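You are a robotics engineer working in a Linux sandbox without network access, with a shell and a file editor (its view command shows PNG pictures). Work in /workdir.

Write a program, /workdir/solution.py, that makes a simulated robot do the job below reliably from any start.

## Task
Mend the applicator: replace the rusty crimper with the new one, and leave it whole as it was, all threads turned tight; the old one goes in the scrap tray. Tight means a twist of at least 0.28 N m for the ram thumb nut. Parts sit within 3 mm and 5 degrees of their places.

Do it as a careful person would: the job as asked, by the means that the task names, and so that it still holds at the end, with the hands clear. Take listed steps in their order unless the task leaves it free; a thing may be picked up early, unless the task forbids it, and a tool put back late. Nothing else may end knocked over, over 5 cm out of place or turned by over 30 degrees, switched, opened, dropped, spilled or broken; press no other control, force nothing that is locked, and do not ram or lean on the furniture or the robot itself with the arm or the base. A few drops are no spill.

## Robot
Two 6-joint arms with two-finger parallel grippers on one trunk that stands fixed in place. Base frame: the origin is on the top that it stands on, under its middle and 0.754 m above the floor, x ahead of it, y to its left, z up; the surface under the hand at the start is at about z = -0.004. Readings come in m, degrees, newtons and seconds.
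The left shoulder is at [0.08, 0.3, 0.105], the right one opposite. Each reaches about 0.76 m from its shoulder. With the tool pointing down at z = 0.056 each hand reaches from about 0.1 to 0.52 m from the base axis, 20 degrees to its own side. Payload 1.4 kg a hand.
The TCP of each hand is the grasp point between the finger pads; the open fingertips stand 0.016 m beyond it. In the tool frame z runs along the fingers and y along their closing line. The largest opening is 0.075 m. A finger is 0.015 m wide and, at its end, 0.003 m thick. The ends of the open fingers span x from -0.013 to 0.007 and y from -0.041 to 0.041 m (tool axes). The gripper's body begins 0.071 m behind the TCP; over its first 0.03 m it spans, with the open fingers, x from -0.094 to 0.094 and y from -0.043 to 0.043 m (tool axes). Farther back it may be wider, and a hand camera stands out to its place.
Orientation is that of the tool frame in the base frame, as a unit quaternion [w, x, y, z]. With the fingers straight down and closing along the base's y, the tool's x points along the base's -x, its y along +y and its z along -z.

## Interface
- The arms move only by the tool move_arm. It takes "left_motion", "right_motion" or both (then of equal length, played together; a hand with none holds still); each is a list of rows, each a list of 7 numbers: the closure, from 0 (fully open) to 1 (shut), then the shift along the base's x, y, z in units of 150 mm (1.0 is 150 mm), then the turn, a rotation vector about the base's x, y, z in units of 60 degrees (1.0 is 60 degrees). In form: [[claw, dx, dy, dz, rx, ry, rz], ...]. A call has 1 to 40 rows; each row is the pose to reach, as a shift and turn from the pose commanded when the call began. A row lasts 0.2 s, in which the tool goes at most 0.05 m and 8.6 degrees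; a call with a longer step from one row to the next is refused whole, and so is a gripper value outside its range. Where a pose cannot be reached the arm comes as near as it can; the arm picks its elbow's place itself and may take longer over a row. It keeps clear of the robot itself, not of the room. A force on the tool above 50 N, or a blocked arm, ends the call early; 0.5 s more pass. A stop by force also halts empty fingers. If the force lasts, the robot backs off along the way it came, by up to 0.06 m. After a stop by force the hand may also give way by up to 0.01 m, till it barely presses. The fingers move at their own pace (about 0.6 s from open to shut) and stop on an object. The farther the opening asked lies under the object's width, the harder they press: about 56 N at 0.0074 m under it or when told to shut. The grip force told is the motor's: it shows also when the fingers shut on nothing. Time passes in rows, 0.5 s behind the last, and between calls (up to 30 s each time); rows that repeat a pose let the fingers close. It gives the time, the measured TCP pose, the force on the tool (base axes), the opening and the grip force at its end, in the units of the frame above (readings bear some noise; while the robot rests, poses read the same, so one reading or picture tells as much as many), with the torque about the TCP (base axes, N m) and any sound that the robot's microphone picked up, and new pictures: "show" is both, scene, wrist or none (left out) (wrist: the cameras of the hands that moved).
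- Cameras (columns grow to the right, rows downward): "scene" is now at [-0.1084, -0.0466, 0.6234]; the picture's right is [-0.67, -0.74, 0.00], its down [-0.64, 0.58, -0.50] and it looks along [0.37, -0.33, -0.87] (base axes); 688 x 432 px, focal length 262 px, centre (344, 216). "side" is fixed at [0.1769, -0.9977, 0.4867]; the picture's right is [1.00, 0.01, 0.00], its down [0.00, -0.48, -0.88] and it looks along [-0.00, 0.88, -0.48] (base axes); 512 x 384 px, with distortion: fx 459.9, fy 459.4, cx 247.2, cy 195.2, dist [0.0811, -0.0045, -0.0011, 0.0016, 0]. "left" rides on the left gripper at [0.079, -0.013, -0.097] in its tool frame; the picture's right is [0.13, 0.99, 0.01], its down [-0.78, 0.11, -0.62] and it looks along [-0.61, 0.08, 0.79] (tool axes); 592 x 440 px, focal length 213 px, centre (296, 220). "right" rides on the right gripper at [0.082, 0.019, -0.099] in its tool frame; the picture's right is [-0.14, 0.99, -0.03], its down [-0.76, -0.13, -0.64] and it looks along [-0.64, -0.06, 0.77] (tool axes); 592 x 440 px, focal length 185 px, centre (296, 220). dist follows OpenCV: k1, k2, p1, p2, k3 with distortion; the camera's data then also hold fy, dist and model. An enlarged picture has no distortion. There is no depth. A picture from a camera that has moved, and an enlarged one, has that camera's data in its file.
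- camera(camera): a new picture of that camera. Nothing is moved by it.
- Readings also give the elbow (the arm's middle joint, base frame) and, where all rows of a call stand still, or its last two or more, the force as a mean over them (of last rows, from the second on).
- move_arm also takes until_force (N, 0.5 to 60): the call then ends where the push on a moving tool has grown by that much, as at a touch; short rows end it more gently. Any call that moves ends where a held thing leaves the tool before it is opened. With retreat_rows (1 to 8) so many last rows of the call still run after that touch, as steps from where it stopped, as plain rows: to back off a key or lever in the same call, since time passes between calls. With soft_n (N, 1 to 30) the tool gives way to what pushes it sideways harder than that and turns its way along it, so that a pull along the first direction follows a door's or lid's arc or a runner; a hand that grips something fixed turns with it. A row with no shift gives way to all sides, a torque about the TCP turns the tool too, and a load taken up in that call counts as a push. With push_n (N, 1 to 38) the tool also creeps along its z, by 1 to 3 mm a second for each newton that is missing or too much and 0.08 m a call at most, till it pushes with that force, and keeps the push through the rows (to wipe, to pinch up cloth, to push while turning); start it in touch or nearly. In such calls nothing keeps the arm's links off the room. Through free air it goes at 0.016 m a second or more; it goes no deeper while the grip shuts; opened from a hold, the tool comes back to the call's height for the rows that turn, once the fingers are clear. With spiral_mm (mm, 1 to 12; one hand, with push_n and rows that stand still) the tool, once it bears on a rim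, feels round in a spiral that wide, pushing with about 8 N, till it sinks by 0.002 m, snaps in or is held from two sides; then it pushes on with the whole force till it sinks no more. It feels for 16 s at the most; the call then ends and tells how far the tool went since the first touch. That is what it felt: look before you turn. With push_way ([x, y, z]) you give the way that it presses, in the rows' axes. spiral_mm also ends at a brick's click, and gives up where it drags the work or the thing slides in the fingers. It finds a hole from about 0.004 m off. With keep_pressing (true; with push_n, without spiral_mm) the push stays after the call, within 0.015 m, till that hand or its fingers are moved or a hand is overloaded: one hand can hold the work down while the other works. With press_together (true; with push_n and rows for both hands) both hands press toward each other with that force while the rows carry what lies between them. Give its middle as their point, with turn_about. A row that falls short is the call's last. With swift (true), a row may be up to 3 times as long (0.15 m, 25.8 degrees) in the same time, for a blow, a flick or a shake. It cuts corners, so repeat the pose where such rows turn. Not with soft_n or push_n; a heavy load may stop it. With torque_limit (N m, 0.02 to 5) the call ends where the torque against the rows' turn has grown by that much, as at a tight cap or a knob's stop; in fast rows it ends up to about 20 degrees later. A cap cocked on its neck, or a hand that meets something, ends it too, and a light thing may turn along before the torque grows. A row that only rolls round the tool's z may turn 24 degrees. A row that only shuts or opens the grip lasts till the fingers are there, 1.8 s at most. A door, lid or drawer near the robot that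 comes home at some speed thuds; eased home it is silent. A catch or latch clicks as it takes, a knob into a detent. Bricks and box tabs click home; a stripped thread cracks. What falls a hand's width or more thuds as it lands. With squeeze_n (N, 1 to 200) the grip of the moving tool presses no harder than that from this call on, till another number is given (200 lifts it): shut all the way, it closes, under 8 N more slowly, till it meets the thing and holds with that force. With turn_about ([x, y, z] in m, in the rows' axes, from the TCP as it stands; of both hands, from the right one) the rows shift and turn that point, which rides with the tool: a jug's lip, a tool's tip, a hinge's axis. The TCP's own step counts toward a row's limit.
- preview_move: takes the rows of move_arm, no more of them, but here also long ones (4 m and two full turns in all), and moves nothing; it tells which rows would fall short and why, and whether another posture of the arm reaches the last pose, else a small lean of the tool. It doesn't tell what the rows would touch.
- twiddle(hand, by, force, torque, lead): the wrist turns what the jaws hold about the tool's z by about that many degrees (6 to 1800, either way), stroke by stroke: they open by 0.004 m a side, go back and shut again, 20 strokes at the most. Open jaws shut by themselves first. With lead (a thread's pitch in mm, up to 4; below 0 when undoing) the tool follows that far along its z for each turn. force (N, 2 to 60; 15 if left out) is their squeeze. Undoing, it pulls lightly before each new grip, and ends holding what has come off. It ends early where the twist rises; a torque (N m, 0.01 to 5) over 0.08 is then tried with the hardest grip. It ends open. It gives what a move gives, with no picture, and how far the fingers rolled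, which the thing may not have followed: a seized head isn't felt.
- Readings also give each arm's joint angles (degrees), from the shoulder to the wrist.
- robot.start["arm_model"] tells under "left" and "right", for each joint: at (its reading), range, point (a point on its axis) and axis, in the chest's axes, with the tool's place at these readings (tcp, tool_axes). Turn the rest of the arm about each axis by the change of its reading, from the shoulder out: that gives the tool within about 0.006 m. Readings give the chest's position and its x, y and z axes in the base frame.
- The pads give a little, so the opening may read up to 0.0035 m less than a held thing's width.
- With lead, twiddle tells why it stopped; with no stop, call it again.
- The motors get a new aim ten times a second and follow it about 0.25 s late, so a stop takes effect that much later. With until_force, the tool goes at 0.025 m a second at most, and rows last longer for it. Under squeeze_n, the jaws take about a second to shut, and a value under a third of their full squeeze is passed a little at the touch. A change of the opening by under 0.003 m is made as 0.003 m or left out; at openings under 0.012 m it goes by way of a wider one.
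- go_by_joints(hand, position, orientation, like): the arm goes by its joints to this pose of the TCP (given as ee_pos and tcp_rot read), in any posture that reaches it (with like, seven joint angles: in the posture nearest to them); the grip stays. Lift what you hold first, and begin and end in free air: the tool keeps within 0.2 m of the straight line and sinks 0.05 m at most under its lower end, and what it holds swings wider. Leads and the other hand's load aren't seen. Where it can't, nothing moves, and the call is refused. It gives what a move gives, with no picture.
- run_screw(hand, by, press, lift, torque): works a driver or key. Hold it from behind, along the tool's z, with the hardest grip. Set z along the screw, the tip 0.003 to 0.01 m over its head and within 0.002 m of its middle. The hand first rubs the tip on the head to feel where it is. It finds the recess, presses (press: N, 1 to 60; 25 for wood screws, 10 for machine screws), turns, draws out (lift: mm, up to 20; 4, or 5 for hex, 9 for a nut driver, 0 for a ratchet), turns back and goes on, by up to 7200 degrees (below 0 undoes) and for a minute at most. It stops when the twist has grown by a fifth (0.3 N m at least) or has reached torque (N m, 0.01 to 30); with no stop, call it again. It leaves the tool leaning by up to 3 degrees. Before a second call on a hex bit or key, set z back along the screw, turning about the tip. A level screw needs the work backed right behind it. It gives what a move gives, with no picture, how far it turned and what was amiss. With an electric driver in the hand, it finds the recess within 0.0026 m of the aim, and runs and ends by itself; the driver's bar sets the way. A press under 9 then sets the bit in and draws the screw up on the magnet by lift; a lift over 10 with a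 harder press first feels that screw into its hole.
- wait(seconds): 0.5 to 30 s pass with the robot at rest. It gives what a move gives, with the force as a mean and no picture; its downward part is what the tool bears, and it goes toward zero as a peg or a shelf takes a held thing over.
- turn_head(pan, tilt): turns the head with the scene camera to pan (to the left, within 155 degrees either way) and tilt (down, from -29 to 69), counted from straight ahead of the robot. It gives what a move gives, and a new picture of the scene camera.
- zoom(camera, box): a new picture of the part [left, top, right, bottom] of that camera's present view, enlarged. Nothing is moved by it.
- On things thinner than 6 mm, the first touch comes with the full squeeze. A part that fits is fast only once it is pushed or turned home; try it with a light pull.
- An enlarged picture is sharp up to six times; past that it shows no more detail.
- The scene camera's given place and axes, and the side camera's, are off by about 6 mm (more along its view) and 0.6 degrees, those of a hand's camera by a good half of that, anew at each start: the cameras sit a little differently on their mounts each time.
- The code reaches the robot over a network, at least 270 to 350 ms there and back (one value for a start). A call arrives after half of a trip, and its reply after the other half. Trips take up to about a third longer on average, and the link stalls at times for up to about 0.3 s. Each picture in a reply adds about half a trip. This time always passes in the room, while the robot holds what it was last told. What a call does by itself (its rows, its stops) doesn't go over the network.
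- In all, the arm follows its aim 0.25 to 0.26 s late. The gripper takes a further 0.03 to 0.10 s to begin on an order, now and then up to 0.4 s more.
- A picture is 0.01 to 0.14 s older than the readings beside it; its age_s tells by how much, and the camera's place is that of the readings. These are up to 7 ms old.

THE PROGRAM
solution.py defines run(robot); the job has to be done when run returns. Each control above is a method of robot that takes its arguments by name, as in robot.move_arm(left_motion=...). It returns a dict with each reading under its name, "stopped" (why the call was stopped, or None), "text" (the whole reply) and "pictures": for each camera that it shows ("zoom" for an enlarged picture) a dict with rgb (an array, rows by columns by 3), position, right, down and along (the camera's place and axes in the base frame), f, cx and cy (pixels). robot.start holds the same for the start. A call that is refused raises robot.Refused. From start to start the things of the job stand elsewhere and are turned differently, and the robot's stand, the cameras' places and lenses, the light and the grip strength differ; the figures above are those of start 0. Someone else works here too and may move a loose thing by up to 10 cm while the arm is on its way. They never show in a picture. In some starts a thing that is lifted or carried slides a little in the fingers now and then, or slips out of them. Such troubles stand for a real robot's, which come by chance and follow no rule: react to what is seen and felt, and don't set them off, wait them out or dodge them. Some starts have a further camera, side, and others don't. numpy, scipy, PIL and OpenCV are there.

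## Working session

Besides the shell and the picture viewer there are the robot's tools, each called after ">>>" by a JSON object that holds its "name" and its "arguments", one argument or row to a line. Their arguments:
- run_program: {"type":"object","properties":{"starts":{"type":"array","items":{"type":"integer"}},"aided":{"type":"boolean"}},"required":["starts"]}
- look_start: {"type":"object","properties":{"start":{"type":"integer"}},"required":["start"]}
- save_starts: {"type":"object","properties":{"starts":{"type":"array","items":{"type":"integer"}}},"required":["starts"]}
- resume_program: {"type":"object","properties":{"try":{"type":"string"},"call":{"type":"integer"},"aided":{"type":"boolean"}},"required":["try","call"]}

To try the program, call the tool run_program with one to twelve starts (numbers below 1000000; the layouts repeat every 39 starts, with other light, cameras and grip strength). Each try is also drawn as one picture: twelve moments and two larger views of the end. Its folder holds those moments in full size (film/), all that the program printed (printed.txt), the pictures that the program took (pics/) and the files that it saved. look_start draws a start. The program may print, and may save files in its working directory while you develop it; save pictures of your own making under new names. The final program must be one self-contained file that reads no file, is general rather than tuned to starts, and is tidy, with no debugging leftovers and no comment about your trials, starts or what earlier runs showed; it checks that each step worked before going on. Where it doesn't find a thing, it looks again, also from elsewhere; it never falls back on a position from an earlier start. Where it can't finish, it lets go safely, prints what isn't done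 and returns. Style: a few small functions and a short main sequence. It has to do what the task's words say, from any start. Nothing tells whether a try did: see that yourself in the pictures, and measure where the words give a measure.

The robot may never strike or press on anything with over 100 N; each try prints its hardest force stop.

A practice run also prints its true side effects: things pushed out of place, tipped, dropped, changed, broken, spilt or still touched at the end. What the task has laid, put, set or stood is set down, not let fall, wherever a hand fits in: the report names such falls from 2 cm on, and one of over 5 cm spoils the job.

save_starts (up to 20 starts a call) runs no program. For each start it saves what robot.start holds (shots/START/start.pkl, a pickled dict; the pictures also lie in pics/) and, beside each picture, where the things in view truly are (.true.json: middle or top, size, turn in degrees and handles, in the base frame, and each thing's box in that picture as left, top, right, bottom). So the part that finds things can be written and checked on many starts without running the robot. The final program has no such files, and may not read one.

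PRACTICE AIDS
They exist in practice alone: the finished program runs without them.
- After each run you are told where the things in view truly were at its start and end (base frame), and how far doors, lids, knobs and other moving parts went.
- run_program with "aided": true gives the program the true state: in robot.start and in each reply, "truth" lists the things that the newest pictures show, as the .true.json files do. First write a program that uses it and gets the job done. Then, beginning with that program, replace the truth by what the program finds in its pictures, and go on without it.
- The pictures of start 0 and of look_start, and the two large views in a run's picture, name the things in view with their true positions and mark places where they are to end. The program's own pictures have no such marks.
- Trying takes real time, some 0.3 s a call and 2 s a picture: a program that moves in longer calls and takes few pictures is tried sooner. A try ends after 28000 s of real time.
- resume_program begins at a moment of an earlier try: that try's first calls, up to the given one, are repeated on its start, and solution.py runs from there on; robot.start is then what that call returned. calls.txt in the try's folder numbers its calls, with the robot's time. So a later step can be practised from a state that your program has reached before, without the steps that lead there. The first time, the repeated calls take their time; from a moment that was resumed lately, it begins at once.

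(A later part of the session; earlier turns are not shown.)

```bash
cd /workdir; ls; ls runs | tail -30; wc -l dev/sol.py
```

```text
dev
pics
runs
shots
solution.py
start0
024_start106
024_start107
024_start108
024_start109
024_start110
024_start111
025_start112
025_start113
025_start114
025_start115
026_start116
026_start118
026_start126
026_start134
026_start140
026_start144
026_start146
026_start154
027_start1000
027_start1001
027_start1002
027_start1003
027_start118
027_start154
028_start1004
028_start1005
028_start1006
028_start1007
028_start1008
028_start1009
1293 dev/sol.py
```

```bash
cd /workdir; sed -n 1,460p dev/sol.py
```

```text
"""Mend the applicator: change its rusty crimper for the new one.

Lengths are in mm and angles in degrees; a pose is a 4 x 4 matrix. The hand's
camera finds everything by fitting the things' edges to its pictures.
"""
from collections import namedtuple
from contextlib import suppress
from itertools import product

import cv2
import numpy as np
from numpy.linalg import inv, norm
from scipy.optimize import least_squares
from scipy.spatial import ConvexHull
from scipy.spatial.transform import Rotation


class Trouble(Exception):
    """A step did not work."""


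# ---------------------------------------------------------------- poses

def pose(shift=(0, 0, 0), turn=(0, 0, 0)):
    T = np.eye(4)
    T[:3, :3] = cv2.Rodrigues(np.radians(np.array(turn, float)))[0]
    T[:3, 3] = shift
    return T


def level(place, yaw=0):
    return pose(place, (0, 0, yaw))


def step(x):
    return pose(x[:3], x[3:])


def as_step(T):
    return np.r_[T[:3, 3], Rotation.from_matrix(T[:3, :3]).as_rotvec(degrees=True)]


def difference(A, B):
    """Shift and turn, in base axes, that lead from pose B to pose A."""
    return np.r_[A[:3, 3] - B[:3, 3], as_step(A @ inv(B))[3:]]


def moved(T, points):
    return np.asarray(points, float) @ T[:3, :3].T + T[:3, 3]


def raised(T, by):
    return pose((0, 0, by)) @ T


def heading(T):
    return np.degrees(np.arctan2(T[1, 0], T[0, 0]))


def tilt(T):
    return np.degrees(np.arccos(min(1, abs(T[2, 2]))))


def apart(A, B):
    return norm(A[:2, 3] - B[:2, 3])


def nearest(poses, T):
    return int(np.argmin([norm(difference(other, T)) for other in poses]))


def between(A, B, pace, turn):
    """Even steps from pose A to pose B."""
    way = difference(B, A)
    n = int(max(norm(way[:3]) / pace, norm(way[3:]) / turn)) + 1
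    return [pose(A[:3, 3] + way[:3] * t, way[3:] * t) @ pose(-A[:3, 3]) @ A for t in np.arange(1, n + 1) / n]


def pointing_down(place, yaw):
    """The hand with its fingers down and its camera toward yaw."""
    return level(place, yaw) @ pose(turn=(180, 0, 0))


# ---------------------------------------------------------------- shapes
# An edge sample is a point, a tangent and a sign that tells whether the inner
# side is the brighter (1), the darker (-1) or either (0). Solids are convex.

Shape = namedtuple("Shape", "edges solids")
SEAT, THICK, STUD_X, STUD_TOP, FINGERTIP = 30, 8, 25, 74.5, 14.7
NUT_HEIGHT, THREAD, PITCH, TRAY_FLOOR, TRAY_RIM = 15, 6, 1, 4, 27
NOTCH = 4    # the smallest step by which a nut is turned


def lines(corners, z=None, bright=0, gap=1.5, closed=True, most=99):
    corners = np.array([c if z is None else (*c, z) for c in corners], float)
    rows = []
    for a, b in zip(corners, np.roll(corners, -1, 0) if closed else corners[1:]):
        n = int(np.clip(norm(b - a) / gap, 1, most))
        rows += [[*(a + (b - a) * (i + .5) / n), *((b - a) / norm(b - a)), bright] for i in range(n)]
    return np.array(rows)


def ring(x, y, z, radius, bright=0, n=20):
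    a = np.arange(n) * 2 * np.pi / n
    c, s, o = np.cos(a), np.sin(a), np.zeros(n)
    return np.c_[x + radius * c, y + radius * s, o + z, -s, c, o, o + bright]


def oblong(x0, x1, y0, y1):
    return [(x0, y0), (x1, y0), (x1, y1), (x0, y1)]


def prism(corners, z0, z1):
    return np.array([(c[0], c[1], z) for c in corners for z in (z0, z1)], float)


def sized(shape, scale):
    return Shape(shape.edges * ([scale] * 3 + [1] * 4), [s * scale for s in shape.solids])


def upset(shape, turn):
    """A shape turned so, and set on the table."""
    T = pose(turn=turn) @ pose((0, 0, -shape.solids[0][:, 2].mean()))
    T = raised(T, -moved(T, np.vstack(shape.solids))[:, 2].min())
    points, tangents, signs = np.hsplit(shape.edges, [3, 6])
    return Shape(np.c_[moved(T, points), tangents @ T[:3, :3].T, signs], [moved(T, s) for s in shape.solids])


def plate_shape(width, nose, bore=3.5):
    """A flat part with two holes; nose is its outline's right half ahead of them."""
    half = [(-34, -width / 2)] + nose
    outline = half + [(x, -y) for x, y in half[::-1]]
    holes = [ring(x, 0, THICK, bore, n=24) for x in (-STUD_X, STUD_X)]
    return Shape(np.vstack([lines(outline, THICK, gap=1.1, most=18)] + holes), [prism(outline, 0, THICK)])


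def wire_frame(plate):
    """A plate with the edges of all its sides."""
    across = [lines(pair, closed=False) for pair in plate.solids[0].reshape(-1, 2, 3)]
    return Shape(np.vstack([plate.edges, plate.edges * [1, 1, 0, 1, 1, 1, 1], *across]), plate.solids)


def finger_shape(gap):
    outline = [(-44, 1.9, -29.1), (-17.3, .1, 1), (-4.8, .1, 14.75), (5.85, .1, 14.6),
               (6.1, 2.8, 14.75), (6.45, 7.65, -12.95), (6.65, 26.7, -58.9)]
    knuckle = [(6.5, 0, -13), (6.5, 7.7, -13), (-30, 0, -13), (-30, 7.7, -13)]
    solids = [np.vstack([knuckle, prism(oblong(-5, 6, 0, 2.8), 14, 14.7)]),
              np.vstack([knuckle, prism(oblong(-72, 6.7, 0, 27), -75, -59)])]
    edges = lines(outline, bright=1, gap=1, closed=False) + [0, gap / 2, 0, 0, 0, 0, 0]
    return Shape(np.vstack([edges, edges * [1, -1, 1, 1, -1, 1, -1]]),
                 [(s + [0, gap / 2, 0]) * [1, side, 1] for s in solids for side in (1, -1)])


BODY = Shape(
    np.vstack([lines([(-112, y), (82, y)], 9, gap=4, closed=False) for y in (-45, 45)]
              + [lines([(x, -37), (x, 37)], 9, gap=4, closed=False) for x in (-120, 90)]
              + [ring(x, y, 13.95, 2.05, -1) for x in (-108, 78) for y in (-34, 34)]
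              + [ring(-58, y, 25.05, 1.6, -1) for y in (-21.5, 21.5)]
              + [lines(oblong(-12.05, 32.05, -38.5, -25.4), 10.1, 1),
                 lines(oblong(-77, -65, -14.1, 14.1), 38.3, gap=2.5)]),
    [prism(oblong(-120, 90, -45, 45), 0, 9), prism(oblong(-85, 48, -14, 14), 9, 26),
     prism(oblong(-70, -46, -29, 29), 9, 22), prism(oblong(-77, -65, -14, 14), 9, 38.3),
     prism(oblong(-116, -78, -17, 17), 9, 42)])
NUT = Shape(np.vstack([ring(0, 0, NUT_HEIGHT, 12.2, n=48), ring(0, 0, NUT_HEIGHT, 3.1, n=32)]),
            [prism(ring(0, 0, 0, 12.5, n=12), 5, NUT_HEIGHT), prism(ring(0, 0, 0, 6.7, n=12), 0, 5)])
NUT_BELOW = Shape(np.vstack([ring(0, 0, 5, 12.2, n=40), ring(0, 0, 0, 6.55, n=40), ring(0, 0, 0, 3.35)]), NUT.solids)
NUT_KNURL = [lines(prism([tooth], 5, NUT_HEIGHT), gap=2, closed=False) for tooth in ring(0, 0, 0, 12.4, n=16)]
NUT_RIMS = [ring(0, 0, z, r, n=n) for z, r, n in
            ((NUT_HEIGHT, 12.2, 48), (NUT_HEIGHT, 3.1, 10), (5, 12.2, 40), (0, 6.55, 40), (0, 3.35, 10))]
NUT_BESIDE = Shape(np.vstack(NUT_RIMS + NUT_KNURL), NUT.solids)
STACK = Shape(np.zeros((0, 7)), [prism(oblong(-34, 68, -12, 12), SEAT, 54), prism(oblong(-37, 37, -13, 13), SEAT, 78)])
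STUDS = Shape(np.zeros((0, 7)), [prism(ring(x, 0, 0, 2.5, n=8), SEAT, STUD_TOP) for x in (-STUD_X, STUD_X)])
CRIMPER = plate_shape(20, [(52, -10), (68, -7), (68, -3.8), (64, -2.5), (56.3, -1.8)])
SPACER = plate_shape(22, [(34, -11)])
PUNCH = plate_shape(24, [(46, -12), (62, -7.1), (62, -5.8), (58, -4.3), (49.8, -3.3)])
CLAMP = plate_shape(26, [(34, -13)])


# ---------------------------------------------------------------- vision

Match = namedtuple("Match", "pose support info")


def hidden(points, eye, solids, margin):
    """Which points cannot be seen from eye for the solids, grown by margin."""
    out = np.zeros(len(points), bool)
    for solid in solids:
        planes = ConvexHull(solid).equations
        far = planes[:, :3] @ eye + planes[:, 3] - margin
        near = points @ planes[:, :3].T + planes[:, 3] - margin
        cross = near / (near - far + 1e-12)
        enter = np.where(near > 0, np.where(far < 0, cross, 2), 0).max(1)
        out |= enter < np.where((near <= 0) & (far > 0), cross, 1).min(1)
    return out


def camera_pose(data):
    T = pose(1000 * np.array(data["position"]))
    T[:3, :3] = Rotation.from_matrix(np.c_[data["right"], data["down"], data["along"]]).as_matrix()
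    return T


def edge_maps(image):
    """How clear an edge there is at each pixel, for eight directions across it."""
    gx, gy = (cv2.Sobel(image, -1, *d, scale=.25) for d in ((1, 0), (0, 1)))
    maps = []
    for a in np.arange(8) * np.pi / 8:
        c, s = float(np.cos(a)), float(np.sin(a))
        across = norm(gx * c + gy * s, axis=2) - 1.5 * norm(gy * c - gx * s, axis=2)
        clear = np.clip((across / (image.mean(2) + 40) - .03) / .12, 0, 1)
        maps.append(cv2.GaussianBlur(cv2.dilate(clear, np.ones((3, 3))), (0, 0), 1))
    return maps


class Picture:
    """A picture, the camera's true pose, and the solids that ride in front of it."""

    def __init__(self, data, camera, screens):
        self.image = cv2.GaussianBlur(data["rgb"].astype("f4"), (0, 0), .8)
        self.f, self.centre = data["f"], np.array([data["cx"], data["cy"]]) - .5
        self.size = np.array(self.image.shape[1::-1])
        self.told, self.camera, self.screens = camera_pose(data), camera, screens

    def pixels(self, points):
        local = (points - self.camera[:3, 3]) @ self.camera[:3, :3]
        return local[..., :2] / np.maximum(local[..., 2:], 1) * self.f + self.centre

    def colours(self, uv):
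        return cv2.remap(self.image, uv.astype("f4"), None, cv2.INTER_LINEAR, borderMode=cv2.BORDER_REPLICATE)

    def shows(self, points, others=()):
        uv = self.pixels(points)
        inside = np.all((uv > 4) & (uv < self.size - 5), 1)
        return inside & ~hidden(points, self.camera[:3, 3], [*self.screens, *others], 1.5)

    def from_above(self, frame, grid):
        """The picture laid onto a frame's x-y plane (rows along y), and where that is valid."""
        uv = self.pixels(moved(frame, np.stack(np.broadcast_arrays(grid[None], grid[:, None], 0), -1)))
        clear = np.ones(self.image.shape[:2], "u1")
        for solid in self.screens:
            cv2.fillConvexPoly(clear, cv2.convexHull(self.pixels(solid).astype("i4")), 0)
        clear = cv2.erode(clear, np.ones((9, 9)), borderValue=0)
        return self.colours(uv), cv2.remap(clear, uv.astype("f4"), None, cv2.INTER_NEAREST) > 0

    def steps(self, uv, normal, bright, reach):
        """Where, and how clearly, the colour steps along each normal."""
        offsets = np.arange(-reach - 2, reach + 3.)
        line = uv[:, None] + offsets[:, None] * normal[:, None]
        side = (normal[:, ::-1] * [1, -1])[:, None]
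        colour = sum(self.colours(line + k * side) for k in (-1, 0, 1)) / 3
        slope = colour[:, 2:] - colour[:, :-2]
        size = norm(slope, axis=2)
        a, b, c = size[:, :-2], size[:, 1:-1], size[:, 2:]
        peak = (b > a) & (b >= c) & (slope[:, 1:-1].sum(2) * bright[:, None] >= 0)
        where = offsets[2:-2] + np.clip((c - a) / np.maximum(4 * b - 2 * a - 2 * c, 1e-6), -.5, .5)
        return where, peak * np.clip((b / (colour[:, 2:-2].mean(2) + 40) - .04) / .2, 0, 1)

    def facing(self, shape, at):
        """The edges that a shape does not hide itself."""
        return shape.edges[~hidden(shape.edges[:, :3], (inv(at) @ self.camera)[:3, 3], shape.solids, -.3)]

    def fit(self, shape, guess, spread, reach=3, others=(), share=0):
        """Draw a shape onto the edges within reach of it; spread is the guess's uncertainty.

        The support is the part of its edges in view that were met; at least this share counts as in view.
        """
        edges = self.facing(shape, guess)
        points = moved(guess, edges[:, :3])
        edges = edges[self.shows(points, others)]
        if len(edges) < .2 * len(shape.edges):
            return Match(guess, 0, None)

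        def trace(x, ahead=0):
            return self.pixels(moved(guess @ step(x), edges[:, :3] + ahead * edges[:, 3:6]))

        x, rows, prior = np.zeros(6), np.arange(len(edges)), np.diag(1 / np.square(spread))
        widest = max(4, reach * self.f / norm(points.mean(0) - self.camera[:3, 3]))
        for span in np.geomspace(widest, 3, 4).round():
            uv = trace(x)
            normal = (trace(x, .1) - uv)[:, ::-1] * [1, -1]
            normal /= norm(normal, axis=1, keepdims=True) + 1e-9
            where, strength = self.steps(uv, normal, edges[:, 6], span)
            J = np.array([((trace(x + .01 * e) - uv) * normal).sum(1) / .01 for e in np.eye(6)]).T
            start = x
            for width in span * np.array([.6, .5, .4, .3, .25, .25]):
                miss = where - (J @ (x - start))[:, None]
                weight = strength / (1 + (miss / width) ** 2) ** 2 / 2
                best = weight.argmax(1)
                miss, weight = miss[rows, best], weight[rows, best]
                info = J.T @ (J * weight[:, None])
                x = x + np.linalg.solve(info + prior, J.T @ (weight * miss) - prior @ x)
        met = (abs(miss) < 1.2) & (weight > .02)
        return Match(guess @ step(x), met.sum() / max(len(met), share * len(shape.edges)), info)

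    def candidates(self, shape, poses, radius, cell, count):
        """Of these poses, shifted sideways by up to radius, those at which a shape meets the most edges."""
        eye, top = self.camera[:3, 3], np.median(moved(poses[0], shape.edges[:, :3])[:, 2])
        frame = pose((*poses[0][:2, 3], top))
        n, rim = int(radius / cell), int((norm(shape.edges[:, :3], axis=1).max() + 10) / cell)
        image, valid = self.from_above(frame, cell * np.arange(-n - rim, n + rim + 1))
        if not valid[rim:-rim, rim:-rim].any():
            return []
        maps = [m * valid for m in edge_maps(image)]
        votes = np.zeros((len(poses), 2 * n + 1, 2 * n + 1), "f4")
        for at, tally in zip(poses, votes):
            edges = self.facing(shape, at)[::2]
            rays = [moved(at, edges[:, :3] + ahead * edges[:, 3:6]) - eye for ahead in (0, .1)]
            a, b = [(eye + ray * (top - eye[2]) / ray[:, 2:] - frame[:3, 3])[:, :2] for ray in rays]
            ways = (np.arctan2(*(b - a).T[::-1]) * 8 / np.pi + 4).round().astype(int) % 8
            for (u, v), way in zip(np.clip((a / cell).round().astype(int) + rim, 0, 2 * rim), ways):
                tally += maps[way][v:v + 2 * n + 1, u:u + 2 * n + 1]
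            tally /= max(len(edges), len(shape.edges) / 4)
        best, found = votes.max(0), []
        while len(found) < count and best.max() > .25:
            v, u = np.unravel_index(best.argmax(), best.shape)
            found.append(pose(((u - n) * cell, (v - n) * cell, 0)) @ poses[votes[:, v, u].argmax()])
            cv2.circle(best, (int(u), int(v)), 6, 0, -1)
        return found


def best_of(matches):
    return max(matches, key=lambda m: m.support, default=Match(None, 0, None))


# ---------------------------------------------------------------- the arm

class Arm:
    """One arm, moved and read in true poses: its readings corrected by a model of their errors."""
    JOINTS = [0, 1, 3, 4, 5, 6]
    STICK = np.array([.4, .6, .75, .45, .35, .5])    # how far friction lets each joint lag
    SWING = 270    # the reach within which no tall things stand

    def __init__(self, robot, side):
        self.robot, self.side, self.reply = robot, side, robot.start
        model, chest = robot.start["arm_model"][side], 1000 * np.array(robot.start["chest position"])
        self.home, self.limits, axes, points = (
            np.array(model[key], float)[self.JOINTS] for key in ("at", "range", "axis", "point"))
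        self.axes, self.points = axes / norm(axes, axis=1, keepdims=True), 1000 * points + chest
        self.tool = pose(1000 * np.array(model["tcp"]) + chest)
        self.tool[:3, :3] = Rotation.from_matrix(np.transpose(model["tool_axes"])).as_matrix()
        self.foot = self.points[0] * [1, 1, 0]
        self.set_errors(np.zeros(16))
        self.aim, self.opening, self.load = self.told, 75, []
        self.lens = robot.camera(camera=side)["pictures"][side]
        self.told_mount = self.mount = inv(self.told) @ camera_pose(self.lens)

    def read(self, name):
        return np.array(self.reply[f"{self.side}_{name}"])

    @property
    def joints(self):
        return self.read("joint angles")[self.JOINTS]

    @property
    def gap(self):
        return 1000 * self.read("finger_gap")

    @property
    def told(self):
        turn = Rotation.from_quat(np.roll(self.read("tcp_rot"), -1)).as_rotvec(degrees=True)
        return pose(1000 * self.read("ee_pos"), turn)

    @property
    def hand(self):
        return self.corrected(self.told, self.joints)

    def forward(self, joints):
        """The tool's pose at these joint angles, and its motion per degree of each."""
        T, axes, points = np.eye(4), [], []
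        for axis, point, angle in zip(self.axes, self.points, joints - self.home):
            axes.append(T[:3, :3] @ axis)
            points.append(moved(T, point))
            turn = pose(point, axis * angle)
            turn[:3, 3] -= turn[:3, :3] @ point
            T = T @ turn
        T = T @ self.tool
        return T, np.c_[np.radians(np.cross(axes, T[:3, 3] - np.array(points))), axes].T

    def set_errors(self, x):
        """The joints' zeros, the hand's seat, the foot's tilt, and how shoulder and elbow sag with the lever."""
        self.offsets, self.flange = x[:6], step(x[6:12])
        self.stand = pose(self.foot, (*x[12:14], 0)) @ pose(-self.foot)
        self.sag = np.r_[0, x[14:16] + [.25, .45], 0, 0, 0] / 250

    def corrected(self, told, joints):
        plain, J = self.forward(joints)
        true, _ = self.forward(joints + self.offsets - self.sag * np.degrees(J[2]))
        return self.stand @ true @ inv(plain) @ told @ self.flange

    def solve(self, hand):
        """The joint readings at which the hand truly has this pose, and their room to the limits."""
        wrist = moved(hand, moved(inv(self.tool), self.points[5])) - self.foot
        bearing = np.degrees(np.arctan2(wrist[1], wrist[0]))
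        roll = (heading(hand) - bearing) % 360 - 180
        joints = np.array([bearing * np.sign(self.axes[0, 2]), 10, 80, 85, 90, roll * np.sign(self.axes[5, 2])])
        for _ in range(25):
            told, J = self.forward(joints)
            miss = difference(hand, self.corrected(told, joints))
            if norm(miss) < .02:
                return joints, min((joints - self.limits[:, 0]).min(), (self.limits[:, 1] - joints).min())
            joints = joints + np.clip(np.linalg.lstsq(J, miss, rcond=None)[0], -20, 20)
        return joints, -90

    def aim_for(self, hand):
        """The pose that the motors read when the hand truly has this one."""
        return self.forward(self.solve(hand)[0])[0]

    def rows(self, aims, opening):
        rows, before = [], np.zeros(3)
        for aim in aims:
            shift, turn = np.split(difference(aim, self.aim), 2)
            before = min(turn, turn * (1 - 360 / max(norm(turn), 1e-9)), key=lambda r: norm(r - before))
            rows.append(np.r_[1 - opening / 75, shift / 150, before / 60].tolist())
        return {f"{self.side}_motion": rows}

    def follow(self, ways, pace=30, turn=8, **options):
        """Go through these aims; tells whether it got to the end."""
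        aims = [aim for a, b in zip([self.aim] + ways, ways) for aim in between(a, b, pace, turn)]
        for first in range(0, len(aims), 40):
            batch = aims[first:first + 40]
            self.reply = self.robot.move_arm(**self.rows(batch, self.opening), **options)
            self.aim = batch[-1]
            short = "out of reach" in self.reply["text"] and norm(difference(self.told, self.aim)) > 4
            if short or self.reply["stopped"]:
                self.aim = self.told
                return False
        return True

    def route(self, hand, floor=lambda at: 0):
        """Aims that lead to a pose by the joints: no lower than the floor, and swinging round at short reach."""
        start, end = corners = [self.joints, np.clip(self.solve(hand)[0], *(self.limits + [2, -2]).T)]
        (near, inner), (far, outer) = sorted((self.polar(self.forward(j)[0])[1], list(j)) for j in corners)
        if far > max(near, self.SWING) + 10:
            share = min(1, (far - self.SWING) / (far - near))
            corners.insert(1, outer + np.subtract(inner, outer) * [0, 1, 1, 1, 1, 0] * share)
        ways = [self.forward(joints)[0] for a, b in zip(corners, corners[1:])
                for joints in np.linspace(a, b, int(abs(b - a) @ [1, .7, .7, 0, 1, 1] / 15) + 3)]
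        goal = ways[-1].copy()
        sag = goal[2, 3] - self.corrected(goal, end)[2, 3]
        for way, z in zip(ways, np.linspace(self.told[2, 3], goal[2, 3], len(ways))):
            way[2, 3] = max(z, floor(way) + sag)
        return ways + [goal]

    def reaches(self, hands, opening):
        """Whether the hand, so far open, can go through these poses."""
        if min(self.solve(hand)[1] for hand in hands) < 2:
            return False
        aims = self.route(hands[0]) + [self.aim_for(hand) for hand in hands[1:]]
        return "every row is in reach" in self.robot.preview_move(**self.rows(aims[-40:], opening))["text"]

    def slide(self, hand, pace=8):
        """Go straight to a pose, each joint led by as much as it will lag."""
        start, end = self.solve(self.hand)[0], self.solve(hand)[0]
        lead = self.STICK * np.tanh(8 * (end - start) / max(1, abs(end - start).max()))
        return self.follow([self.forward(joints + lead)[0] for joints in (start, end)], pace)

    def settle(self, hand, within=.8):
        """Come to rest at a pose: a dying wiggle frees the joints from their friction."""
        joints, trim = self.solve(hand)[0], np.eye(4)
        wiggle = [self.forward(joints + self.STICK * [1, 1, -1, 1, 1, 1] * size)[0]
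```

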